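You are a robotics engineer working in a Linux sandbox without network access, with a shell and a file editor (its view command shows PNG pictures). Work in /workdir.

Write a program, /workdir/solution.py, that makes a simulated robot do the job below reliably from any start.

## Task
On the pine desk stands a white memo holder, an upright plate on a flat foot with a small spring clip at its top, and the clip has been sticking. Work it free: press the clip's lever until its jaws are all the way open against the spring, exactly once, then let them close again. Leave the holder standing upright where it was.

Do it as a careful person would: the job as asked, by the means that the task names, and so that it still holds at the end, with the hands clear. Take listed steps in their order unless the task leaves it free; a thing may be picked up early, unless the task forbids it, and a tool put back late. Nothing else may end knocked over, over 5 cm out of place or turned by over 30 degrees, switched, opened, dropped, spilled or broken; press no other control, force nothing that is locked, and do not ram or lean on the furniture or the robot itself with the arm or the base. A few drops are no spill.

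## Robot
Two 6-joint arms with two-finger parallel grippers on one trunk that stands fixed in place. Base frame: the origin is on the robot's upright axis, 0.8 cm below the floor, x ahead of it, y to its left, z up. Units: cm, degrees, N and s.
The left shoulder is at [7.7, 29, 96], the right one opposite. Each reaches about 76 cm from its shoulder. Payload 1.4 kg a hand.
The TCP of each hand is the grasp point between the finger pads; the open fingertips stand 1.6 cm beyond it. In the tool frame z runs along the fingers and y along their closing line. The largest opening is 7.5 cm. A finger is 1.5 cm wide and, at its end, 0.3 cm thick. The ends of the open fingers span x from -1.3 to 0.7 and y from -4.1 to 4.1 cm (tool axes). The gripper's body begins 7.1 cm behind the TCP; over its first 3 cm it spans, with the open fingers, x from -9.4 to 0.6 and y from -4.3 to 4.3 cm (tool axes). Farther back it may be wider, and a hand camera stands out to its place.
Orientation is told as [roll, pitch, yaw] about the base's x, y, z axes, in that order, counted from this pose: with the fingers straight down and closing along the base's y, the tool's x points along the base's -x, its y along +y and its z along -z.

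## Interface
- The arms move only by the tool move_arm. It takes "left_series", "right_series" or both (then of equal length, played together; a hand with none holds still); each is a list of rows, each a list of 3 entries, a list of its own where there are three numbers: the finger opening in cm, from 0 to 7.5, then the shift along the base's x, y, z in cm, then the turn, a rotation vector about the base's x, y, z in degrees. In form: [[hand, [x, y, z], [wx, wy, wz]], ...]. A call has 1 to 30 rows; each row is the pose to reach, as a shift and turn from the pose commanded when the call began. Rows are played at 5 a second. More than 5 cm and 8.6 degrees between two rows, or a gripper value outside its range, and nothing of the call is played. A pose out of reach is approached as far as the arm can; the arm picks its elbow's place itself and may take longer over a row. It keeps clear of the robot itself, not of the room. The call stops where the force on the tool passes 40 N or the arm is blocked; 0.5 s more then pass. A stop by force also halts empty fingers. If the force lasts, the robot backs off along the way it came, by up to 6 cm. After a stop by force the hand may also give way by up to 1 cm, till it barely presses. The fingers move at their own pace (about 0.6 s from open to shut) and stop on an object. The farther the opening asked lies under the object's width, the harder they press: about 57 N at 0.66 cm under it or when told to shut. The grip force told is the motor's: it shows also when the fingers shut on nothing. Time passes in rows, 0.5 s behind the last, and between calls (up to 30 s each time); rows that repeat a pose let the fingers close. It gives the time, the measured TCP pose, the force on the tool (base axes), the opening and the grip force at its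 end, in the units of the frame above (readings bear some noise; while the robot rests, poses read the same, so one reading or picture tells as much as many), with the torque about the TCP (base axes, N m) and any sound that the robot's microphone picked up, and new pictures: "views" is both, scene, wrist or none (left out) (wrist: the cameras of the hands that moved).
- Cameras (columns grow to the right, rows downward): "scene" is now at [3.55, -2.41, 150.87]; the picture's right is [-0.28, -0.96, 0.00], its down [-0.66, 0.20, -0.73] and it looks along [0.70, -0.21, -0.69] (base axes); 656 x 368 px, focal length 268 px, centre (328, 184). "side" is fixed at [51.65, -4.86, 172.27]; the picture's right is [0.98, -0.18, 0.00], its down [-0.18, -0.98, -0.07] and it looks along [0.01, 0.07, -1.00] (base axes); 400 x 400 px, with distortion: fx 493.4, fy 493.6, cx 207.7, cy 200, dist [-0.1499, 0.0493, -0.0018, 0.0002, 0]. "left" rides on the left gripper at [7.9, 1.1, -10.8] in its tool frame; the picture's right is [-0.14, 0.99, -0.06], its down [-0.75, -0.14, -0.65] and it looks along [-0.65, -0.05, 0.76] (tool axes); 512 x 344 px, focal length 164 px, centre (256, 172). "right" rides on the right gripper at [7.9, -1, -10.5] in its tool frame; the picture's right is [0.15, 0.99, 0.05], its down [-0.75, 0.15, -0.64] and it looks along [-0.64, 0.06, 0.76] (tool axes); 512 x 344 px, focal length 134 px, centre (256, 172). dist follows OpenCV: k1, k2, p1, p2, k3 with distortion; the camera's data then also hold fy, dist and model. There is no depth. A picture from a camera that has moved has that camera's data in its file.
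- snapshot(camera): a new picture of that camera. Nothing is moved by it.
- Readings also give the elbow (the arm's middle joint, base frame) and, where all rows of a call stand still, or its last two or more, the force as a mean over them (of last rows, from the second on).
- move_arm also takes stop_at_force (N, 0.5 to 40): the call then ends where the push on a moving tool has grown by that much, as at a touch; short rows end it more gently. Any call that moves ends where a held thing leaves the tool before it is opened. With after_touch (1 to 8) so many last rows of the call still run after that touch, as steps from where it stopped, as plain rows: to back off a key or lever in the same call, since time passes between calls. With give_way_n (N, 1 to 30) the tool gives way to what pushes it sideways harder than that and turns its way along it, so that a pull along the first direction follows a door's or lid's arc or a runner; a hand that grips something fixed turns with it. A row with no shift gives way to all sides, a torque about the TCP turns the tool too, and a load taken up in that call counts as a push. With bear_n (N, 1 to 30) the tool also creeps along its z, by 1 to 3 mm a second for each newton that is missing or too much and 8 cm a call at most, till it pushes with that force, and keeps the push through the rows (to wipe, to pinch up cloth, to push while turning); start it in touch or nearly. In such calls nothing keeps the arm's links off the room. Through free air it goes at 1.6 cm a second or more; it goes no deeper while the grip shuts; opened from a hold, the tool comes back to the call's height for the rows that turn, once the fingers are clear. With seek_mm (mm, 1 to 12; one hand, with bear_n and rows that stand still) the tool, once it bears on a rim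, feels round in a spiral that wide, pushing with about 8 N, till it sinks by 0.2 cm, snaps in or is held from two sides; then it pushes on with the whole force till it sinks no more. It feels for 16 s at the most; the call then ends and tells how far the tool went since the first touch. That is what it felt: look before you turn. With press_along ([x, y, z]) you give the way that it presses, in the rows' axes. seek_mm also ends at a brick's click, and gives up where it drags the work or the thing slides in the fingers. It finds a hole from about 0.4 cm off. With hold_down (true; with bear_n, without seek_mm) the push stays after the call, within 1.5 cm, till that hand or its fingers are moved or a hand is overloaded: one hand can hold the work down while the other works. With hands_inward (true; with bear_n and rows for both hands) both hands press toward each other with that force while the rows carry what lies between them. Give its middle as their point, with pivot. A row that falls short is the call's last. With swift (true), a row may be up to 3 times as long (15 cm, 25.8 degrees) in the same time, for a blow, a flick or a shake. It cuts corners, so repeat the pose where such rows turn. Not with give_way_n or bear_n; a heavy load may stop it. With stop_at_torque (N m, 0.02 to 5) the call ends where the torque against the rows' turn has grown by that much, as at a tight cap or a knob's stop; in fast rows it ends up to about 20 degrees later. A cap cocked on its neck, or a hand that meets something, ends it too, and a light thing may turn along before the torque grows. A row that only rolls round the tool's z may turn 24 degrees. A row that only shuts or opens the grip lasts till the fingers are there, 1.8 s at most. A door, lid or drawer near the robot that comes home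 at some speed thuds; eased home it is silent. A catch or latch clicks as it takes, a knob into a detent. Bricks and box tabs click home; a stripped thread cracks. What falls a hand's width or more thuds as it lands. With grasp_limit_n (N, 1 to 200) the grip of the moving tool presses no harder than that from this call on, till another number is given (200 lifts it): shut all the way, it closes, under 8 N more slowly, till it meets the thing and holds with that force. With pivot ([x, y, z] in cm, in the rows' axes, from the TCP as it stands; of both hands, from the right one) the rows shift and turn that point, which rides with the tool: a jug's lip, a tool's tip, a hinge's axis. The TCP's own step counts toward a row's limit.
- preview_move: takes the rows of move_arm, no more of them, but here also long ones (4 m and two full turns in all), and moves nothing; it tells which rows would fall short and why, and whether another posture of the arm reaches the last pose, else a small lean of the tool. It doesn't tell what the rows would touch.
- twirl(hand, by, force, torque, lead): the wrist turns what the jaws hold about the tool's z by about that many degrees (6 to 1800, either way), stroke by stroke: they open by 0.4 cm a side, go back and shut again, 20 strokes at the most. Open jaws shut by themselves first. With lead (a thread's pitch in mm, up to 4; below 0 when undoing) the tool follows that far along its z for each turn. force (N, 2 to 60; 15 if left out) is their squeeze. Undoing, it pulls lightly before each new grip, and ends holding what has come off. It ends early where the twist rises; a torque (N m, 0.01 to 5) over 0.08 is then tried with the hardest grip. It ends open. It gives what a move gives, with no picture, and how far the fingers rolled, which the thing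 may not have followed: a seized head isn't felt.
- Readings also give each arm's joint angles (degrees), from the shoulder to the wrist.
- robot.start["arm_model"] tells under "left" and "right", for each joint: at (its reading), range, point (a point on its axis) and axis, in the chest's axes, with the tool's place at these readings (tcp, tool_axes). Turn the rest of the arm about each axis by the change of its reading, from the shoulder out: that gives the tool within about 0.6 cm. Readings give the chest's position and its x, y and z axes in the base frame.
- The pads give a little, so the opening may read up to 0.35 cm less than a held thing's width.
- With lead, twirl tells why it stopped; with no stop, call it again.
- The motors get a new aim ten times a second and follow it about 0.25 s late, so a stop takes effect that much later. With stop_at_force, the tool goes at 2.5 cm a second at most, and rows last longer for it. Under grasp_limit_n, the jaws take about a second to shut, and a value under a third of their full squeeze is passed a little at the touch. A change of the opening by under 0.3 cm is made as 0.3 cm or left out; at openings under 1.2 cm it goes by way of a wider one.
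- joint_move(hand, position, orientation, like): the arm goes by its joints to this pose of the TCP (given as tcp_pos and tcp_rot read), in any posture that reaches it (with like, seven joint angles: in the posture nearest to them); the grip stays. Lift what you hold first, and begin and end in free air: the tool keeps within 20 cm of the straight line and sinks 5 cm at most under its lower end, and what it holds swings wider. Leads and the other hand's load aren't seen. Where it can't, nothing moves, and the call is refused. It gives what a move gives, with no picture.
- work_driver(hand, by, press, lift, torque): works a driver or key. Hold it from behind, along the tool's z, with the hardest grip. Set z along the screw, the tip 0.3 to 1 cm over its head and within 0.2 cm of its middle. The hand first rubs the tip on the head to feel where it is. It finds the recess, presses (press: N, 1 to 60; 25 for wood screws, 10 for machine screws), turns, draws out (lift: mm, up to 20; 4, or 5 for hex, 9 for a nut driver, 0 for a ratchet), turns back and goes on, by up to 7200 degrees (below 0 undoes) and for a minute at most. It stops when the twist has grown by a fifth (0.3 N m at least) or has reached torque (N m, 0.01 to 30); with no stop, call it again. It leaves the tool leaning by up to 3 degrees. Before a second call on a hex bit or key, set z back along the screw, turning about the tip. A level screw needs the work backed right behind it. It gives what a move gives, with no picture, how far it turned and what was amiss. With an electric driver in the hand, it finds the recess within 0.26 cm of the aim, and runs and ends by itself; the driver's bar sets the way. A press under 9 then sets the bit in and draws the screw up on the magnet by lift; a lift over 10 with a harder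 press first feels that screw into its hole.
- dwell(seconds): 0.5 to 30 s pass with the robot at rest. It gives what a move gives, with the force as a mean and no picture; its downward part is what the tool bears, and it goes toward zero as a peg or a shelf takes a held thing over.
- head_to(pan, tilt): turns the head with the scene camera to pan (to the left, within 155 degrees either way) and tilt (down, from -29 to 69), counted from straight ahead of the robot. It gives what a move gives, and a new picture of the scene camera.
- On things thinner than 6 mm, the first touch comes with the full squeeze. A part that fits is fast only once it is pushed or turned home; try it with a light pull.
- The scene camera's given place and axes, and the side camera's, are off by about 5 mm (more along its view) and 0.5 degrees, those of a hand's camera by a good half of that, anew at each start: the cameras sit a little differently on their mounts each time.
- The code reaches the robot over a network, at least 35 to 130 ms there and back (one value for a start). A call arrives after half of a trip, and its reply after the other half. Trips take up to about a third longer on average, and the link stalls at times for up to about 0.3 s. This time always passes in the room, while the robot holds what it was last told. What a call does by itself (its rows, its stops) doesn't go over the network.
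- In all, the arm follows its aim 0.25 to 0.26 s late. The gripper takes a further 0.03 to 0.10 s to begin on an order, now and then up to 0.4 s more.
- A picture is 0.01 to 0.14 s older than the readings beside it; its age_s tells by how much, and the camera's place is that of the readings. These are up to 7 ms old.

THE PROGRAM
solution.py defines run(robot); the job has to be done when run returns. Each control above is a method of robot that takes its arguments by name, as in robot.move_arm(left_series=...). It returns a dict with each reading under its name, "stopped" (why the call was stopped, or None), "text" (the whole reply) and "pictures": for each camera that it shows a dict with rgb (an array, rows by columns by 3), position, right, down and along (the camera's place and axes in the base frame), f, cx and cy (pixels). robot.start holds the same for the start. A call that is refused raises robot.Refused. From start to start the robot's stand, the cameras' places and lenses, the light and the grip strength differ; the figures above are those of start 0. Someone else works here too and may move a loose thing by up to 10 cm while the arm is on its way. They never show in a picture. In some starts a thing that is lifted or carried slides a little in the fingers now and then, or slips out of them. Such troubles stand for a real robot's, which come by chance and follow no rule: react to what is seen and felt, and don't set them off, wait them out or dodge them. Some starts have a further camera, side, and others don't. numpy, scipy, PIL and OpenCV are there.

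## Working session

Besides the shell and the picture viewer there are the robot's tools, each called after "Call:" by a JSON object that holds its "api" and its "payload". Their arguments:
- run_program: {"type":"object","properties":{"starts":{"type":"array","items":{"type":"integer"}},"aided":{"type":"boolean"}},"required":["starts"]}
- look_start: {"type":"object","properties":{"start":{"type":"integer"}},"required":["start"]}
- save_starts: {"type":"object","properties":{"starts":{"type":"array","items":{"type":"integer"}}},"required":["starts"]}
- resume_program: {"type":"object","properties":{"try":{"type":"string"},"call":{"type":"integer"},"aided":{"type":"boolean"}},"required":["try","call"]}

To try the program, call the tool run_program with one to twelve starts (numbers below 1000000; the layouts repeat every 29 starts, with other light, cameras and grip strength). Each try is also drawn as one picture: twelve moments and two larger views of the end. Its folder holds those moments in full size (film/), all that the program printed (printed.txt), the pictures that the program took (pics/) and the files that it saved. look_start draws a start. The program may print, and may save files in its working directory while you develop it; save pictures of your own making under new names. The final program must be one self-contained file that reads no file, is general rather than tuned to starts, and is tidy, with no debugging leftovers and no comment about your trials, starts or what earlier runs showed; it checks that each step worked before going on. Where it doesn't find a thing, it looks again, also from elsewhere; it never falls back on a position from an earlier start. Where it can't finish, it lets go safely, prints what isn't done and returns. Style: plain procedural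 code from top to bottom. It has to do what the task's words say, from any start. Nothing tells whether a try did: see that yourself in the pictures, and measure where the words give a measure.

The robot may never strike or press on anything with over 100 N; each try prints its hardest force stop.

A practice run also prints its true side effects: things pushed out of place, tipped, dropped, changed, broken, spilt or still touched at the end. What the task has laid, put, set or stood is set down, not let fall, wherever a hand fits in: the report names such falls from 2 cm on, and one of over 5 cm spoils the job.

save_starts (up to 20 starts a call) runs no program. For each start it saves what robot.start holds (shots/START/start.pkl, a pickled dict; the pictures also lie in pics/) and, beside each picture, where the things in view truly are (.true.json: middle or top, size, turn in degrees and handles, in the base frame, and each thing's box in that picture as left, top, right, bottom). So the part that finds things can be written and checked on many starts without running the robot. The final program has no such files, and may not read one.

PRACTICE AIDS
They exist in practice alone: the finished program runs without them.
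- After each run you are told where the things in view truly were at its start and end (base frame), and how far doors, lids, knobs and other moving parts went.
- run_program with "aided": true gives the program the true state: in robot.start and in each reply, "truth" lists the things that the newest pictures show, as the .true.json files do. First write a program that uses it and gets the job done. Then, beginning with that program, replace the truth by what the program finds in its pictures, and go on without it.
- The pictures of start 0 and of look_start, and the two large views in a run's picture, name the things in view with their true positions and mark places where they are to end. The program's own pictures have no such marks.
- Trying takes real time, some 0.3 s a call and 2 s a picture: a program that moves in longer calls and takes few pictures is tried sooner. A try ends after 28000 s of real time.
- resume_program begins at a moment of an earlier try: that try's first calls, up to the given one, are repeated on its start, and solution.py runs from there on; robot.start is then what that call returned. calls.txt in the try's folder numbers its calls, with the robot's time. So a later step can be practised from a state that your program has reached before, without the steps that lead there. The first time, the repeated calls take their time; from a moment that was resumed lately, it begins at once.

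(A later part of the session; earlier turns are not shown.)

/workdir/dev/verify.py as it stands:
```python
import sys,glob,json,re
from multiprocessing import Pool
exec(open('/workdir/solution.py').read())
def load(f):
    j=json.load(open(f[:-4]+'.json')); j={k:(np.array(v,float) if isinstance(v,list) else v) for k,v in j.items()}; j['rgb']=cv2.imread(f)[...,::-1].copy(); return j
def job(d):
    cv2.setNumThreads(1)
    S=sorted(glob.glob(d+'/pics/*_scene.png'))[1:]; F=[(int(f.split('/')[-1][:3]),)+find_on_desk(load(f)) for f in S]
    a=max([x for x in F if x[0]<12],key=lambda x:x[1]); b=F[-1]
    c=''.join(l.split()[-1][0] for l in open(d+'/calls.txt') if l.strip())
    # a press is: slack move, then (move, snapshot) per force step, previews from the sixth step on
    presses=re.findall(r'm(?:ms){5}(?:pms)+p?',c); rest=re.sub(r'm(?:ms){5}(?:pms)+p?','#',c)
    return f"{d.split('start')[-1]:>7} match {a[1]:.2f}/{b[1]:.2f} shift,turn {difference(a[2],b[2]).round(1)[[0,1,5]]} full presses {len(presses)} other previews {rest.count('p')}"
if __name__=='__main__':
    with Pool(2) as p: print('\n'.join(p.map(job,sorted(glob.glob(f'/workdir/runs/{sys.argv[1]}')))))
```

Call:
{"api": "run_program", "payload": {"starts": [664808,718940,248625,648260,414435,398736,340682,761783,400112,678139]}}

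```text
start 664808: the program ran to its end; ended at 130 s after 84 calls; force stops 0; side effects: none; picture: runs/040_start664808/film.png
truly, at the start (base frame, cm): memo holder jaw middle [69.2, 2.3, 87.9], turned to -0.0 degrees (shut 0.0, open 25.0); blue phone stand back rest middle [58.0, -28.0, 79.6], turned to 27.0 degrees (shut 10.0, open 84.0); memo holder middle [70.0, 2.3, 81.3], turned -91.0 degrees; blue phone stand middle [58.0, -28.0, 75.5], turned -103.0 degrees
truly, at the end (base frame, cm): memo holder jaw middle [69.1, 1.9, 87.9], turned to -0.0 degrees (shut 0.0, open 25.0); blue phone stand back rest middle [58.0, -28.0, 79.6], turned to 27.0 degrees (shut 10.0, open 84.0); mouse middle [50.5, -40.6, 77.0], turned -114.0 degrees; mouse left button middle [53.6, -40.7, 77.9], slid to -0.0 (shut 0.0, open 0.2); mouse pad middle [49.9, -39.8, 75.1], turned -139.0 degrees; mouse right button middle [52.7, -42.8, 77.9], slid to -0.0 (shut 0.0, open 0.2); blue phone stand middle [58.0, -28.0, 75.5], turned -103.0 degrees; address book middle [35.6, -50.9, 75.5], turned -134.0 degrees; answering machine page key middle [64.3, -36.5, 78.4], slid to -0.0 (shut 0.0, open 0.2); answering machine erase key middle [66.5, -35.2, 78.4], slid to -0.0 (shut 0.0, open 0.2); pine desk right first drawer middle [38.5, -35.2, 63.8], slid to 0.0 (shut 0.0, open 40.0); cordless phone middle [69.7, -40.5, 83.9], turned -149.0 degrees; answering machine play key middle [68.8, -33.9, 78.4], slid to -0.0 (shut 0.0, open 0.2); keyboard number pad three key middle [69.7, -25.5, 76.9], slid to -0.0 (shut 0.0, open 0.3); answering machine middle [68.4, -38.3, 77.9], turned -149.0 degrees; keyboard number pad six key middle [71.0, -26.9, 76.9], slid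 to -0.0 (shut 0.0, open 0.3)
truly, parts that move: memo holder jaw turns from 0 (shut) to 25 (open) degrees: -0 at the start, -0 to 25 on the way, -0 at the end; blue phone stand back rest turns from 10 (shut) to 84 (open) degrees: 27 at the start, 27 to 27 on the way, 27 at the end; mouse left button slides from 0 (shut) to 2 (open) mm: -0 at the start, -0 to -0 on the way, -0 at the end; answering machine page key slides from 0 (shut) to 2 (open) mm: -0 at the start, -0 to -0 on the way, -0 at the end; answering machine erase key slides from 0 (shut) to 2 (open) mm: -0 at the start, -0 to -0 on the way, -0 at the end; pine desk right first drawer slides from 0 (shut) to 400 (open) mm: 0 at the start, 0 to 0 on the way, 0 at the end; answering machine play key slides from 0 (shut) to 2 (open) mm: -0 at the start, -0 to -0 on the way, -0 at the end; keyboard number pad three key slides from 0 (shut) to 3 (open) mm: -0 at the start, -0 to -0 on the way, -0 at the end
Done.

start 718940: the program ran to its end; ended at 142 s after 90 calls; force stops 0; side effects: none; picture: runs/040_start718940/film.png
truly, at the start (base frame, cm): memo holder jaw middle [69.0, 1.2, 89.5], turned to -0.0 degrees (shut 0.0, open 25.0); blue phone stand back rest middle [59.7, -26.7, 79.9], turned to 27.0 degrees (shut 10.0, open 84.0); blue phone stand middle [59.8, -26.7, 75.7], turned -131.0 degrees; mouse middle [53.5, -40.9, 77.1], turned -109.0 degrees; mouse pad middle [52.7, -40.2, 75.2], turned -134.0 degrees; mouse left button middle [56.5, -40.8, 78.1], slid to -0.0 (shut 0.0, open 0.2); pine desk right first drawer middle [41.0, -36.5, 63.9], slid to 0.0 (shut 0.0, open 40.0)
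truly, at the end (base frame, cm): memo holder jaw middle [68.8, 1.5, 89.5], turned to -0.0 degrees (shut 0.0, open 25.0); blue phone stand back rest middle [59.7, -26.7, 79.9], turned to 27.0 degrees (shut 10.0, open 84.0); mouse middle [53.5, -40.9, 77.1], turned -109.0 degrees; mouse left button middle [56.5, -40.8, 78.1], slid to -0.0 (shut 0.0, open 0.2); mouse pad middle [52.7, -40.2, 75.2], turned -134.0 degrees; mouse right button middle [55.8, -42.9, 78.1], slid to -0.0 (shut 0.0, open 0.2); blue phone stand middle [59.8, -26.7, 75.7], turned -131.0 degrees; address book middle [39.5, -52.4, 75.6], turned -129.0 degrees; answering machine page key middle [66.8, -35.7, 78.5], slid to -0.0 (shut 0.0, open 0.2); cordless phone end key middle [71.0, -38.9, 85.8], slid to -0.0 (shut 0.0, open 0.1); pine desk right first drawer middle [41.0, -36.5, 63.9], slid to 0.0 (shut 0.0, open 40.0); answering machine erase key middle [68.9, -34.2, 78.5], slid to -0.0 (shut 0.0, open 0.2); answering machine play key middle [71.0, -32.6, 78.5], slid to -0.0 (shut 0.0, open 0.2); cordless phone middle [72.6, -39.2, 84.0], turned -144.0 degrees; keyboard number pad three key middle [71.3, -24.2, 77.0], slid to -0.0 (shut 0.0, open 0.3); keyboard number pad six key middle [72.6, -25.5, 77.0], slid to -0.0 (shut 0.0, open 0.3)
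truly, parts that move: memo holder jaw turns from 0 (shut) to 25 (open) degrees: -0 at the start, -0 to 25 on the way, -0 at the end; blue phone stand back rest turns from 10 (shut) to 84 (open) degrees: 27 at the start, 27 to 27 on the way, 27 at the end; mouse left button slides from 0 (shut) to 2 (open) mm: -0 at the start, -0 to -0 on the way, -0 at the end; pine desk right first drawer slides from 0 (shut) to 400 (open) mm: 0 at the start, 0 to 0 on the way, 0 at the end; mouse right button slides from 0 (shut) to 2 (open) mm: -0 at the start, -0 to -0 on the way, -0 at the end; answering machine page key slides from 0 (shut) to 2 (open) mm: -0 at the start, -0 to -0 on the way, -0 at the end; answering machine erase key slides from 0 (shut) to 2 (open) mm: -0 at the start, -0 to -0 on the way, -0 at the end; answering machine play key slides from 0 (shut) to 2 (open) mm: -0 at the start, -0 to -0 on the way, -0 at the end
Not done: the jaws were not seen shut again

start 248625: the program ran to its end; ended at 117 s after 78 calls; force stops 0; side effects: none; picture: runs/040_start248625/film.png
truly, at the start (base frame, cm): memo holder jaw middle [67.6, 14.0, 89.6], turned to -0.0 degrees (shut 0.0, open 25.0); memo holder middle [67.9, 14.9, 82.1], turned -19.0 degrees; blue phone stand back rest middle [61.6, -15.6, 79.5], turned to 27.0 degrees (shut 10.0, open 84.0); blue phone stand middle [61.6, -15.6, 75.4], turned -95.0 degrees
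truly, at the end (base frame, cm): memo holder jaw middle [67.8, 13.7, 89.6], turned to -0.0 degrees (shut 0.0, open 25.0); address book middle [43.4, -41.8, 75.3], turned -125.0 degrees; mouse middle [57.2, -31.1, 76.8], turned -118.0 degrees; mouse right button middle [59.2, -33.5, 77.7], slid to -0.0 (shut 0.0, open 0.2); mouse pad middle [56.6, -30.3, 74.9], turned -143.0 degrees; mouse left button middle [60.2, -31.5, 77.7], slid to -0.0 (shut 0.0, open 0.2); blue phone stand back rest middle [61.6, -15.6, 79.5], turned to 27.0 degrees (shut 10.0, open 84.0); memo pad middle [53.6, -48.6, 77.3], turned -136.0 degrees; blue phone stand middle [61.6, -15.6, 75.4], turned -95.0 degrees; postcard box middle [53.6, -48.3, 75.8], turned -126.0 degrees; memo holder middle [68.1, 14.6, 82.1], turned -20.0 degrees; pine desk right first drawer middle [43.6, -25.8, 63.6], slid to 0.0 (shut 0.0, open 40.0); cordless phone end key middle [73.8, -25.8, 85.5], slid to -0.0 (shut 0.0, open 0.1); answering machine page key middle [69.3, -22.9, 78.2], slid to -0.0 (shut 0.0, open 0.2); ballpoint pen middle [62.9, -50.2, 81.9], turned -130.0 degrees; ballpoint pen middle [61.9, -51.5, 81.9], turned -130.0 degrees
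truly, parts that move: memo holder jaw turns from 0 (shut) to 25 (open) degrees: -0 at the start, -0 to 25 on the way, -0 at the end; blue phone stand back rest turns from 10 (shut) to 84 (open) degrees: 27 at the start, 27 to 27 on the way, 27 at the end; pine desk right first drawer slides from 0 (shut) to 400 (open) mm: 0 at the start, 0 to 0 on the way, 0 at the end; cordless phone end key slides from 0 (shut) to 1 (open) mm: -0 at the start, -0 to -0 on the way, -0 at the end; answering machine page key slides from 0 (shut) to 2 (open) mm: -0 at the start, -0 to -0 on the way, -0 at the end; keyboard right key slides from 0 (shut) to 3 (open) mm: -0 at the start, -0 to -0 on the way, -0 at the end; keyboard down key slides from 0 (shut) to 3 (open) mm: -0 at the start, -0 to -0 on the way, -0 at the end; keyboard left key slides from 0 (shut) to 3 (open) mm: -0 at the start, -0 to -0 on the way, -0 at the end
Done.

start 648260: the program ran to its end; ended at 133 s after 80 calls; force stops 0; side effects: none; picture: runs/040_start648260/film.png
truly, at the start (base frame, cm): memo holder jaw middle [68.6, 13.8, 88.6], turned to -0.0 degrees (shut 0.0, open 25.0); mouse middle [51.9, -28.1, 76.6], turned -92.0 degrees; mouse pad middle [51.0, -27.6, 74.7], turned -117.0 degrees; mouse left button middle [54.8, -27.0, 77.6], slid to -0.0 (shut 0.0, open 0.2); blue phone stand back rest middle [63.1, -16.5, 79.5], turned to 27.0 degrees (shut 10.0, open 84.0); mouse right button middle [54.7, -29.3, 77.6], slid to -0.0 (shut 0.0, open 0.2); memo holder middle [68.4, 14.7, 81.5], turned 14.0 degrees; blue phone stand middle [63.2, -16.5, 75.2], turned -137.0 degrees
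truly, at the end (base frame, cm): memo holder jaw middle [68.2, 13.8, 88.6], turned to -0.0 degrees (shut 0.0, open 25.0); mouse middle [51.9, -28.1, 76.6], turned -92.0 degrees; mouse left button middle [54.8, -27.0, 77.6], slid to -0.0 (shut 0.0, open 0.2); mouse right button middle [54.7, -29.3, 77.6], slid to -0.0 (shut 0.0, open 0.2); mouse pad middle [51.0, -27.6, 74.7], turned -117.0 degrees; address book middle [43.3, -43.9, 75.1], turned -124.0 degrees; blue phone stand back rest middle [63.1, -16.5, 79.5], turned to 27.0 degrees (shut 10.0, open 84.0); memo pad middle [53.6, -50.7, 77.1], turned -135.0 degrees; blue phone stand middle [63.2, -16.5, 75.2], turned -137.0 degrees; postcard box middle [53.6, -50.3, 75.6], turned -125.0 degrees; answering machine page key middle [69.1, -24.8, 78.0], slid to -0.0 (shut 0.0, open 0.2); memo holder middle [68.0, 14.7, 81.5], turned 13.0 degrees; answering machine erase key middle [71.1, -23.1, 78.0], slid to -0.0 (shut 0.0, open 0.2); ballpoint pen middle [62.9, -52.2, 81.7], turned -129.0 degrees; ballpoint pen middle [61.9, -53.4, 81.7], turned -129.0 degrees; cordless phone middle [75.2, -27.8, 83.5], turned -139.0 degrees
truly, parts that move: memo holder jaw turns from 0 (shut) to 25 (open) degrees: -0 at the start, -0 to 25 on the way, -0 at the end; mouse left button slides from 0 (shut) to 2 (open) mm: -0 at the start, -0 to -0 on the way, -0 at the end; blue phone stand back rest turns from 10 (shut) to 84 (open) degrees: 27 at the start, 27 to 27 on the way, 27 at the end; mouse right button slides from 0 (shut) to 2 (open) mm: -0 at the start, -0 to -0 on the way, -0 at the end; pine desk right first drawer slides from 0 (shut) to 400 (open) mm: 0 at the start, 0 to 0 on the way, 0 at the end; answering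 machine page key slides from 0 (shut) to 2 (open) mm: -0 at the start, -0 to -0 on the way, -0 at the end; answering machine erase key slides from 0 (shut) to 2 (open) mm: -0 at the start, -0 to -0 on the way, -0 at the end; keyboard down key slides from 0 (shut) to 3 (open) mm: -0 at the start, -0 to -0 on the way, -0 at the end
Done.

start 414435: the program ran to its end; ended at 125 s after 78 calls; force stops 0; side effects: none; picture: runs/040_start414435/film.png
truly, at the start (base frame, cm): blue phone stand back rest middle [58.2, -38.4, 80.0], turned to 27.0 degrees (shut 10.0, open 84.0); mouse middle [45.7, -48.1, 77.3], turned -135.0 degrees; mouse pad middle [45.3, -47.2, 75.4], turned -160.0 degrees; blue phone stand middle [58.3, -38.5, 75.9], turned -143.0 degrees; mouse left button middle [48.5, -49.3, 78.2], slid to -0.0 (shut 0.0, open 0.2); mouse right button middle [46.9, -50.9, 78.2], slid to -0.0 (shut 0.0, open 0.2)
truly, at the end (base frame, cm): memo holder jaw middle [70.0, -8.6, 88.7], turned to -0.0 degrees (shut 0.0, open 25.0); blue phone stand back rest middle [58.2, -38.4, 80.0], turned to 27.0 degrees (shut 10.0, open 84.0); mouse middle [45.7, -48.1, 77.3], turned -135.0 degrees; mouse pad middle [45.3, -47.2, 75.4], turned -160.0 degrees; mouse left button middle [48.5, -49.3, 78.2], slid to -0.0 (shut 0.0, open 0.2); blue phone stand middle [58.3, -38.5, 75.9], turned -143.0 degrees; mouse right button middle [46.9, -50.9, 78.2], slid to -0.0 (shut 0.0, open 0.2); answering machine page key middle [63.1, -46.1, 78.7], slid to -0.0 (shut 0.0, open 0.2); answering machine erase key middle [65.4, -44.8, 78.7], slid to -0.0 (shut 0.0, open 0.2); keyboard number pad three key middle [68.9, -35.2, 77.2], slid to -0.0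 (shut 0.0, open 0.3); cordless phone end key middle [66.9, -49.8, 86.0], slid to -0.0 (shut 0.0, open 0.1); keyboard number pad zero key middle [70.6, -31.3, 77.2], slid to -0.0 (shut 0.0, open 0.3); cordless phone three key middle [66.6, -49.9, 84.0], slid to -0.0 (shut 0.0, open 0.1); pine desk right first drawer middle [37.4, -43.9, 64.2], slid to 0.0 (shut 0.0, open 40.0); answering machine play key middle [67.6, -43.6, 78.7], slid to -0.0 (shut 0.0, open 0.2); keyboard number pad two key middle [70.3, -34.0, 77.2], slid to -0.0 (shut 0.0, open 0.3)
truly, parts that move: blue phone stand back rest turns from 10 (shut) to 84 (open) degrees: 27 at the start, 27 to 27 on the way, 27 at the end; mouse left button slides from 0 (shut) to 2 (open) mm: -0 at the start, -0 to -0 on the way, -0 at the end; mouse right button slides from 0 (shut) to 2 (open) mm: -0 at the start, -0 to -0 on the way, -0 at the end; answering machine page key slides from 0 (shut) to 2 (open) mm: -0 at the start, -0 to -0 on the way, -0 at the end; answering machine erase key slides from 0 (shut) to 2 (open) mm: -0 at the start, -0 to -0 on the way, -0 at the end; keyboard number pad three key slides from 0 (shut) to 3 (open) mm: -0 at the start, -0 to -0 on the way, -0 at the end; keyboard number pad zero key slides from 0 (shut) to 3 (open) mm: -0 at the start, -0 to -0 on the way, -0 at the end; answering machine play key slides from 0 (shut) to 2 (open) mm: -0 at the start, -0 to -0 on the way, -0 at the end
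Done.

start 398736: the program ran to its end; ended at 125 s after 85 calls; force stops 0; side effects: none; picture: runs/040_start398736/film.png
truly, at the start (base frame, cm): memo holder jaw middle [63.7, 10.6, 89.2], turned to -0.0 degrees (shut 0.0, open 25.0); memo holder middle [64.7, 10.7, 81.7], turned -83.0 degrees; mouse left button middle [50.2, -28.1, 77.3], slid to -0.0 (shut 0.0, open 0.2); mouse middle [48.5, -30.6, 76.4], turned -56.0 degrees; mouse pad middle [47.6, -30.7, 74.5], turned -81.0 degrees; blue phone stand back rest middle [61.0, -21.1, 79.2], turned to 27.0 degrees (shut 10.0, open 84.0)
truly, at the end (base frame, cm): memo holder jaw middle [64.3, 10.9, 89.2], turned to -0.0 degrees (shut 0.0, open 25.0); mouse left button middle [50.2, -28.1, 77.3], slid to -0.0 (shut 0.0, open 0.2); mouse middle [48.5, -30.6, 76.4], turned -56.0 degrees; mouse right button middle [51.5, -29.9, 77.3], slid to -0.0 (shut 0.0, open 0.2); mouse pad middle [47.6, -30.7, 74.5], turned -81.0 degrees; blue phone stand back rest middle [61.0, -21.1, 79.2], turned to 27.0 degrees (shut 10.0, open 84.0); address book middle [39.9, -46.9, 74.9], turned -126.0 degrees; blue phone stand middle [61.0, -21.1, 75.0], turned -120.0 degrees; memo holder middle [65.3, 11.1, 81.7], turned -80.0 degrees; memo pad middle [49.9, -54.0, 77.0], turned -137.0 degrees; pine desk right first drawer middle [40.5, -30.9, 63.2], slid to 0.0 (shut 0.0, open 40.0); cordless phone middle [72.2, -31.9, 83.3], turned -141.0 degrees; postcard box middle [49.9, -53.7, 75.4], turned -127.0 degrees; puzzle pad middle [70.0, -42.6, 82.8], turned -146.0 degrees; ballpoint pen middle [59.2, -55.8, 81.5], turned -131.0 degrees; answering machine middle [70.5, -29.8, 77.3], turned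 -141.0 degrees
truly, parts that move: memo holder jaw turns from 0 (shut) to 25 (open) degrees: -0 at the start, -0 to 25 on the way, -0 at the end; mouse left button slides from 0 (shut) to 2 (open) mm: -0 at the start, -0 to -0 on the way, -0 at the end; blue phone stand back rest turns from 10 (shut) to 84 (open) degrees: 27 at the start, 27 to 27 on the way, 27 at the end; pine desk right first drawer slides from 0 (shut) to 400 (open) mm: 0 at the start, 0 to 0 on the way, 0 at the end; keyboard space key slides from 0 (shut) to 3 (open) mm: -0 at the start, -0 to -0 on the way, -0 at the end; keyboard left key slides from 0 (shut) to 3 (open) mm: -0 at the start, -0 to -0 on the way, -0 at the end; keyboard down key slides from 0 (shut) to 3 (open) mm: -0 at the start, -0 to -0 on the way, -0 at the end; keyboard stop key slides from 0 (shut) to 3 (open) mm: -0 at the start, -0 to -0 on the way, -0 at the end
Done.

start 340682: the program ran to its end; ended at 141 s after 89 calls; force stops 0; side effects: none; picture: runs/040_start340682/film.png
truly, at the start (base frame, cm): memo holder jaw middle [70.8, 6.1, 90.2], turned to -0.0 degrees (shut 0.0, open 25.0)
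truly, at the end (base frame, cm): memo holder jaw middle [70.1, 6.4, 90.2], turned to -0.0 degrees (shut 0.0, open 25.0); mouse middle [53.9, -38.1, 77.6], turned -111.0 degrees; mouse left button middle [57.0, -38.1, 78.5], slid to -0.0 (shut 0.0, open 0.2); mouse pad middle [53.3, -37.4, 75.7], turned -136.0 degrees; mouse right button middle [56.2, -40.2, 78.5], slid to -0.0 (shut 0.0, open 0.2); blue phone stand back rest middle [63.7, -25.2, 80.2], turned to 27.0 degrees (shut 10.0, open 84.0); address book middle [43.8, -50.3, 76.0], turned -127.0 degrees; blue phone stand middle [63.8, -25.2, 76.1], turned -109.0 degrees; pine desk right first drawer middle [44.9, -34.4, 64.4], slid to 0.0 (shut 0.0, open 40.0); answering machine page key middle [70.7, -32.8, 79.0], slid to -0.0 (shut 0.0, open 0.2); cordless phone end key middle [75.0, -35.9, 86.3], slid to -0.0 (shut 0.0, open 0.1); cordless phone three key middle [74.8, -36.1, 84.3], slid to -0.0 (shut 0.0, open 0.1); answering machine erase key middle [72.8, -31.2, 79.0], slid to -0.0 (shut 0.0, open 0.2); memo pad middle [53.7, -57.7, 78.2], turned -138.0 degrees; cordless phone six key middle [74.8, -36.1, 82.9], slid to -0.0 (shut 0.0, open 0.1); cordless phone call key middle [76.8, -34.6, 86.3], slid to -0.0 (shut 0.0, open 0.1)
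truly, parts that move: memo holder jaw turns from 0 (shut) to 25 (open) degrees: -0 at the start, -0 to 25 on the way, -0 at the end; mouse left button slides from 0 (shut) to 2 (open) mm: -0 at the start, -0 to -0 on the way, -0 at the end; mouse right button slides from 0 (shut) to 2 (open) mm: -0 at the start, -0 to -0 on the way, -0 at the end; blue phone stand back rest turns from 10 (shut) to 84 (open) degrees: 27 at the start, 27 to 27 on the way, 27 at the end; pine desk right first drawer slides from 0 (shut) to 400 (open) mm: 0 at the start, 0 to 0 on the way, 0 at the end; answering machine page key slides from 0 (shut) to 2 (open) mm: -0 at the start, -0 to -0 on the way, -0 at the end; answering machine erase key slides from 0 (shut) to 2 (open) mm: -0 at the start, -0 to -0 on the way, -0 at the end; answering machine play key slides from 0 (shut) to 2 (open) mm: -0 at the start, -0 to -0 on the way, -0 at the end
Done.

start 761783: the program ran to its end; ended at 134 s after 78 calls; force stops 0; side effects: none; picture: runs/040_start761783/film.png
truly, at the start (base frame, cm): memo holder jaw middle [65.3, 8.9, 88.8], turned to -0.0 degrees (shut 0.0, open 25.0); mouse middle [47.4, -31.9, 77.3], turned -126.0 degrees; mouse pad middle [46.9, -31.0, 75.4], turned -151.0 degrees; blue phone stand back rest middle [58.6, -21.8, 80.1], turned to 27.0 degrees (shut 10.0, open 84.0); mouse left button middle [50.4, -32.7, 78.3], slid to -0.0 (shut 0.0, open 0.2); mouse right button middle [49.1, -34.5, 78.3], slid to -0.0 (shut 0.0, open 0.2); memo holder middle [65.2, 9.8, 82.0], turned 6.0 degrees; blue phone stand middle [58.7, -21.9, 75.9], turned -152.0 degrees; pine desk right first drawer middle [39.0, -31.9, 64.1], slid to 0.0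 (shut 0.0, open 40.0)
truly, at the end (base frame, cm): memo holder jaw middle [65.5, 9.4, 88.8], turned to -0.0 degrees (shut 0.0, open 25.0); mouse middle [47.4, -31.9, 77.3], turned -126.0 degrees; mouse right button middle [49.1, -34.5, 78.3], slid to -0.0 (shut 0.0, open 0.2); mouse left button middle [50.4, -32.7, 78.3], slid to -0.0 (shut 0.0, open 0.2); mouse pad middle [46.9, -31.0, 75.4], turned -151.0 degrees; blue phone stand back rest middle [58.6, -21.8, 80.1], turned to 27.0 degrees (shut 10.0, open 84.0); blue phone stand middle [58.7, -21.9, 75.9], turned -152.0 degrees; address book middle [38.5, -47.9, 75.8], turned -125.0 degrees; answering machine page key middle [64.8, -29.4, 78.7], slid to -0.0 (shut 0.0, open 0.2); cordless phone end key middle [69.1, -32.4, 86.0], slid to -0.0 (shut 0.0, open 0.1); cordless phone call key middle [70.8, -31.0, 86.0], slid to -0.0 (shut 0.0, open 0.1); answering machine erase key middle [66.8, -27.8, 78.7], slid to -0.0 (shut 0.0, open 0.2); cordless phone middle [70.7, -32.6, 84.2], turned -140.0 degrees; pine desk right first drawer middle [39.0, -31.9, 64.1], slid to 0.0 (shut 0.0, open 40.0); answering machine play key middle [68.8, -26.1, 78.7], slid to -0.0 (shut 0.0, open 0.2); memo pad middle [48.6, -54.9, 77.8], turned -136.0 degrees
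truly, parts that move: memo holder jaw turns from 0 (shut) to 25 (open) degrees: -0 at the start, -0 to 25 on the way, -0 at the end; blue phone stand back rest turns from 10 (shut) to 84 (open) degrees: 27 at the start, 27 to 27 on the way, 27 at the end; mouse left button slides from 0 (shut) to 2 (open) mm: -0 at the start, -0 to -0 on the way, -0 at the end; mouse right button slides from 0 (shut) to 2 (open) mm: -0 at the start, -0 to -0 on the way, -0 at the end; pine desk right first drawer slides from 0 (shut) to 400 (open) mm: 0 at the start, 0 to 0 on the way, 0 at the end; answering machine page key slides from 0 (shut) to 2 (open) mm: -0 at the start, -0 to -0 on the way, -0 at the end; cordless phone end key slides from 0 (shut) to 1 (open) mm: -0 at the start, -0 to -0 on the way, -0 at the end; cordless phone call key slides from 0 (shut) to 1 (open) mm: -0 at the start, -0 to -0 on the way, -0 at the end
Done.

start 400112: the program ran to its end; ended at 121 s after 80 calls; force stops 0; side effects: none; picture: runs/040_start400112/film.png
truly, at the start (base frame, cm): memo holder jaw middle [69.8, -1.7, 88.6], turned to -0.0 degrees (shut 0.0, open 25.0); blue phone stand back rest middle [59.6, -32.9, 80.1], turned to 27.0 degrees (shut 10.0, open 84.0); blue phone stand middle [59.7, -32.9, 75.9], turned -114.0 degrees; mouse middle [48.6, -45.9, 77.3], turned -169.0 degrees; mouse pad middle [48.8, -45.0, 75.4], turned 166.0 degrees; memo holder middle [70.6, -1.2, 81.9], turned -62.0 degrees
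truly, at the end (base frame, cm): memo holder jaw middle [69.3, -2.2, 88.6], turned to -0.0 degrees (shut 0.0, open 25.0); blue phone stand back rest middle [59.6, -32.9, 80.1], turned to 27.0 degrees (shut 10.0, open 84.0); mouse middle [48.6, -45.9, 77.3], turned -169.0 degrees; mouse pad middle [48.8, -45.0, 75.4], turned 166.0 degrees; blue phone stand middle [59.7, -32.9, 75.9], turned -114.0 degrees; answering machine page key middle [65.3, -40.6, 78.7], slid to -0.0 (shut 0.0, open 0.2); address book middle [36.5, -54.8, 75.7], turned -134.0 degrees; answering machine erase key middle [67.5, -39.3, 78.7], slid to -0.0 (shut 0.0, open 0.2); pine desk right first drawer middle [39.4, -39.0, 64.1], slid to 0.0 (shut 0.0, open 40.0); answering machine play key middle [69.7, -37.9, 78.7], slid to -0.0 (shut 0.0, open 0.2); keyboard number pad three key middle [70.7, -29.6, 77.2], slid to -0.0 (shut 0.0, open 0.3); cordless phone middle [70.7, -44.6, 84.2], turned -149.0 degrees; keyboard number pad two key middle [72.2, -28.3, 77.2], slid to -0.0 (shut 0.0, open 0.3); keyboard number pad six key middle [72.0, -31.0, 77.2], slid to -0.0 (shut 0.0, open 0.3); keyboard number pad zero key middle [72.4, -25.6, 77.2], slid to -0.0 (shut 0.0, open 0.3); answering machine middle [69.3, -42.4, 78.2], turned -149.0 degrees
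truly, parts that move: memo holder jaw turns from 0 (shut) to 25 (open) degrees: -0 at the start, -0 to 25 on the way, -0 at the end; blue phone stand back rest turns from 10 (shut) to 84 (open) degrees: 27 at the start, 27 to 27 on the way, 27 at the end; mouse right button slides from 0 (shut) to 2 (open) mm: -0 at the start, -0 to -0 on the way, -0 at the end; answering machine page key slides from 0 (shut) to 2 (open) mm: -0 at the start, -0 to -0 on the way, -0 at the end; answering machine erase key slides from 0 (shut) to 2 (open) mm: -0 at the start, -0 to -0 on the way, -0 at the end; pine desk right first drawer slides from 0 (shut) to 400 (open) mm: 0 at the start, 0 to 0 on the way, 0 at the end; answering machine play key slides from 0 (shut) to 2 (open) mm: -0 at the start, -0 to -0 on the way, -0 at the end; keyboard number pad three key slides from 0 (shut) to 3 (open) mm: -0 at the start, -0 to -0 on the way, -0 at the end
Done.

start 678139: the program ran to its end; ended at 175 s after 113 calls; force stops 0; side effects: none; picture: runs/040_start678139/film.png
truly, at the start (base frame, cm): memo holder jaw middle [66.7, 10.7, 88.5], turned to -0.0 degrees (shut 0.0, open 25.0); memo holder middle [67.5, 10.9, 81.9], turned -79.0 degrees; blue phone stand back rest middle [60.3, -21.4, 80.1], turned to 27.0 degrees (shut 10.0, open 84.0); mouse middle [49.6, -33.4, 77.3], turned -127.0 degrees; mouse pad middle [49.1, -32.5, 75.5], turned -152.0 degrees; mouse left button middle [52.6, -34.2, 78.3], slid to -0.0 (shut 0.0, open 0.2); mouse right button middle [51.2, -36.0, 78.3], slid to -0.0 (shut 0.0, open 0.2)
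truly, at the end (base frame, cm): memo holder jaw middle [66.5, 11.0, 88.5], turned to -0.0 degrees (shut 0.0, open 25.0); mouse middle [49.6, -33.4, 77.3], turned -127.0 degrees; mouse right button middle [51.2, -36.0, 78.3], slid to -0.0 (shut 0.0, open 0.2); mouse left button middle [52.6, -34.2, 78.3], slid to -0.0 (shut 0.0, open 0.2); mouse pad middle [49.1, -32.5, 75.5], turned -152.0 degrees; blue phone stand back rest middle [60.3, -21.4, 80.1], turned to 27.0 degrees (shut 10.0, open 84.0); address book middle [40.1, -45.4, 75.9], turned -128.0 degrees; blue phone stand middle [60.2, -21.4, 76.0], turned 160.0 degrees; answering machine page key middle [67.2, -28.4, 78.8], slid to -0.0 (shut 0.0, open 0.2); cordless phone end key middle [71.5, -31.6, 86.1], slid to -0.0 (shut 0.0, open 0.1); memo pad middle [49.7, -52.9, 77.9], turned -139.0 degrees; pine desk right first drawer middle [41.4, -29.5, 64.2], slid to 0.0 (shut 0.0, open 40.0); postcard box middle [49.8, -52.6, 76.4], turned -129.0 degrees; cordless phone call key middle [73.2, -30.3, 86.1], slid to -0.0 (shut 0.0, open 0.1); answering machine erase key middle [69.3, -26.8, 78.8], slid to -0.0 (shut 0.0, open 0.2); memo holder middle [67.3, 11.2, 81.9], turned -77.0 degrees
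truly, parts that move: memo holder jaw turns from 0 (shut) to 25 (open) degrees: -0 at the start, -0 to 25 on the way, -0 at the end; blue phone stand back rest turns from 10 (shut) to 84 (open) degrees: 27 at the start, 27 to 27 on the way, 27 at the end; mouse left button slides from 0 (shut) to 2 (open) mm: -0 at the start, -0 to -0 on the way, -0 at the end; mouse right button slides from 0 (shut) to 2 (open) mm: -0 at the start, -0 to -0 on the way, -0 at the end; answering machine page key slides from 0 (shut) to 2 (open) mm: -0 at the start, -0 to -0 on the way, -0 at the end; cordless phone end key slides from 0 (shut) to 1 (open) mm: -0 at the start, -0 to -0 on the way, -0 at the end; pine desk right first drawer slides from 0 (shut) to 400 (open) mm: 0 at the start, 0 to 0 on the way, 0 at the end; cordless phone call key slides from 0 (shut) to 1 (open) mm: -0 at the start, -0 to -0 on the way, -0 at the end
Trouble: the fingers did not get to the plate's edge
Done.
```

```bash
cd /workdir/dev; python verify.py '040_*'; for n in 718940 678139; do ls ../runs/040_start$n/pics/*.png | xargs -n1 basename | tr '\n' ' ' | sed 's/.png//g'; echo; done; tail -22 ../runs/040_start414435/calls.txt | tr '\n' ';'; echo; tail -24 ../runs/040_start718940/calls.txt | tr '\n' ';'; echo;  head -40 ../runs/040_start678139/calls.txt | tr '\n' ';'
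```

```text
 248625 match 0.98/0.98 shift,turn [ 0.2 -0.3 -0.5] full presses 1 other previews 0
 340682 match 0.98/0.98 shift,turn [-0.7  0.4  0.3] full presses 1 other previews 0
 398736 match 0.96/0.96 shift,turn [0.5 0.4 3. ] full presses 1 other previews 0
 400112 match 0.98/0.98 shift,turn [-0.6 -0.5  0.2] full presses 1 other previews 0
 414435 match 0.99/0.98 shift,turn [-0.1  0.5 -0.3] full presses 1 other previews 0
 648260 match 0.96/0.96 shift,turn [-0.4  0.  -1.1] full presses 1 other previews 0
 664808 match 0.97/0.96 shift,turn [-0.2 -0.2 14. ] full presses 1 other previews 0
 678139 match 0.97/0.97 shift,turn [-0.3  0.3  1.9] full presses 1 other previews 0
 718940 match 0.91/0.92 shift,turn [-0.2  0.4  1.4] full presses 1 other previews 0
 761783 match 0.97/0.97 shift,turn [0.2 0.6 0.5] full presses 1 other previews 0
000_left 000_right 000_scene 000_side 002_scene 004_left 007_left 011_left 013_left 014_left 017_left 019_left 024_left 029_left 032_left 034_right 036_right 040_right 042_right 046_right 048_right 051_right 053_right 057_right 059_right 061_right 065_right 068_right 071_right 073_right 076_right 078_right 082_right 085_right 089_right 093_right 098_left 101_left 109_scene 
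000_left 000_right 000_scene 000_side 002_scene 004_left 007_left 011_left 013_left 014_left 017_left 019_left 022_left 027_left 032_left 034_left 038_scene 040_left 043_left 047_left 049_left 050_left 053_left 055_left 060_left 065_left 070_left 073_left 075_right 077_right 082_right 084_right 088_right 090_right 093_right 095_right 098_right 101_right 103_right 105_right 108_right 111_right 114_right 118_right 122_right 127_left 129_left 137_scene 
57 82.8 s preview_move;58 85.4 s move_arm;59 85.5 s snapshot;60 86.2 s preview_move;61 88.8 s move_arm;62 88.8 s snapshot;63 96.1 s move_arm;64 98.6 s move_arm;65 98.7 s snapshot;66 100.9 s move_arm;67 102.3 s move_arm;68 107.5 s move_arm;69 107.5 s snapshot;70 111.5 s move_arm;71 111.6 s snapshot;72 113.3 s move_arm;73 114.9 s move_arm;74 116.5 s move_arm;75 118.2 s move_arm;76 124.0 s move_arm;77 125.1 s move_arm;78 125.2 s snapshot;
67 96.9 s move_arm;68 97.0 s snapshot;69 97.7 s preview_move;70 100.2 s move_arm;71 100.2 s snapshot;72 100.9 s preview_move;73 103.5 s move_arm;74 103.5 s snapshot;75 110.8 s move_arm;76 112.9 s move_arm;77 113.0 s snapshot;78 115.0 s move_arm;79 116.3 s move_arm;80 121.5 s move_arm;81 121.5 s snapshot;82 128.3 s move_arm;83 128.3 s snapshot;84 130.6 s move_arm;85 132.5 s move_arm;86 134.1 s move_arm;87 135.8 s move_arm;88 141.0 s move_arm;89 142.2 s move_arm;90 142.2 s snapshot;
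1 2.8 s move_arm;2 3.0 s snapshot;3 6.4 s move_arm;4 6.5 s snapshot;5 8.3 s move_arm;6 8.5 s snapshot;7 11.7 s move_arm;8 13.6 s move_arm;9 13.7 s snapshot;10 16.0 s move_arm;11 16.1 s snapshot;12 16.8 s snapshot;13 20.3 s move_arm;14 20.5 s snapshot;15 24.5 s move_arm;16 24.7 s snapshot;17 27.1 s move_arm;18 27.2 s snapshot;19 29.4 s move_arm;20 30.8 s move_arm;21 32.3 s move_arm;22 32.4 s snapshot;23 34.6 s move_arm;24 36.1 s move_arm;25 37.7 s move_arm;26 37.8 s snapshot;27 40.0 s move_arm;28 40.1 s snapshot;29 46.1 s move_arm;30 47.3 s move_arm;31 47.5 s snapshot;32 50.7 s move_arm;33 50.8 s snapshot;34 52.6 s move_arm;35 52.8 s snapshot;36 56.3 s move_arm;37 58.1 s move_arm;38 58.2 s snapshot;39 60.1 s move_arm;40 60.2 s snapshot;
```

```bash
cd /workdir/runs; python -c "
from PIL import Image
import json
W=Image.new('RGB',(1536,1090))
for k,f in enumerate(['038' and '040_start718940/pics/%s.png'%k for k in ('051_right','089_right','093_right')]):
    W.paste(Image.open(f).convert('RGB').crop((205,85,333,185)).resize((512,400),Image.BICUBIC),(k*512,0))
for k,n in enumerate(('017','019','022','027','032','034')):
    f='040_start678139/pics/%s_left'%n; print(n,json.load(open(f+'.json')))
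    W.paste(Image.open(f+'.png').convert('RGB'),((k%3)*512,400+(k//3)*344))
W.save('/tmp/a.png')"
```

```text
017 {'position': [61.73, 33.22, 83.63], 'right': [0.9574, 0.2752, -0.0867], 'down': [0.0146, 0.254, 0.9671], 'along': [0.2881, -0.9273, 0.2392], 'f': 145.1, 'cx': 256.0, 'cy': 172.0, 'age_s': 0.073}
019 {'position': [63.67, 25.47, 80.71], 'right': [0.9759, 0.1913, -0.1054], 'down': [0.0291, 0.3647, 0.9307], 'along': [0.2165, -0.9113, 0.3503], 'f': 145.1, 'cx': 256.0, 'cy': 172.0, 'age_s': 0.076}
022 {'position': [64.55, 25.69, 79.06], 'right': [0.9856, 0.1504, -0.0774], 'down': [0.0159, 0.3732, 0.9276], 'along': [0.1684, -0.9155, 0.3654], 'f': 145.1, 'cx': 256.0, 'cy': 172.0, 'age_s': 0.065}
027 {'position': [64.98, 25.53, 79.63], 'right': [0.984, 0.1558, -0.0866], 'down': [0.0199, 0.3867, 0.9221], 'along': [0.1771, -0.909, 0.3774], 'f': 145.1, 'cx': 256.0, 'cy': 172.0, 'age_s': 0.085}
032 {'position': [65.01, 25.79, 79.07], 'right': [0.9828, 0.1596, -0.0928], 'down': [0.0219, 0.3987, 0.9169], 'along': [0.1833, -0.9031, 0.3882], 'f': 145.1, 'cx': 256.0, 'cy': 172.0, 'age_s': 0.066}
034 {'position': [65.06, 25.47, 79.03], 'right': [0.9841, 0.1524, -0.0909], 'down': [0.0244, 0.3914, 0.9199], 'along': [0.1758, -0.9075, 0.3814], 'f': 145.1, 'cx': 256.0, 'cy': 172.0, 'age_s': 0.085}
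```

View /tmp/a.png

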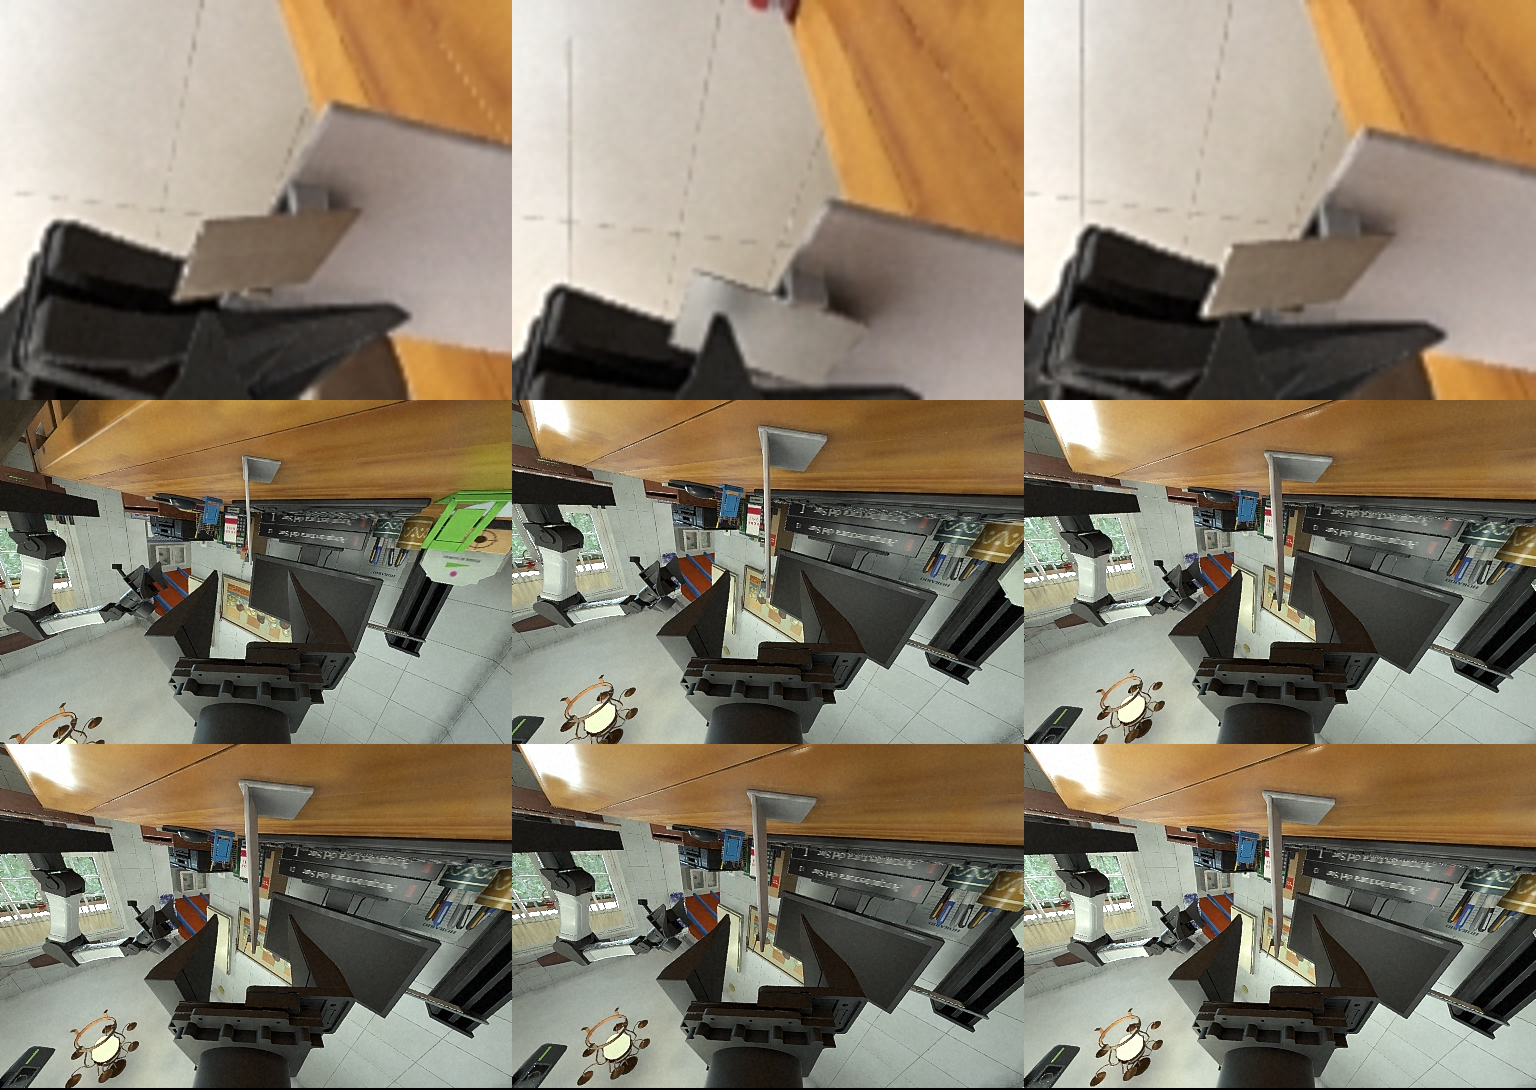

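```bash
cd /workdir/dev; cat master.py devlog.py > ../solution.py
```

```text
(no output)
```

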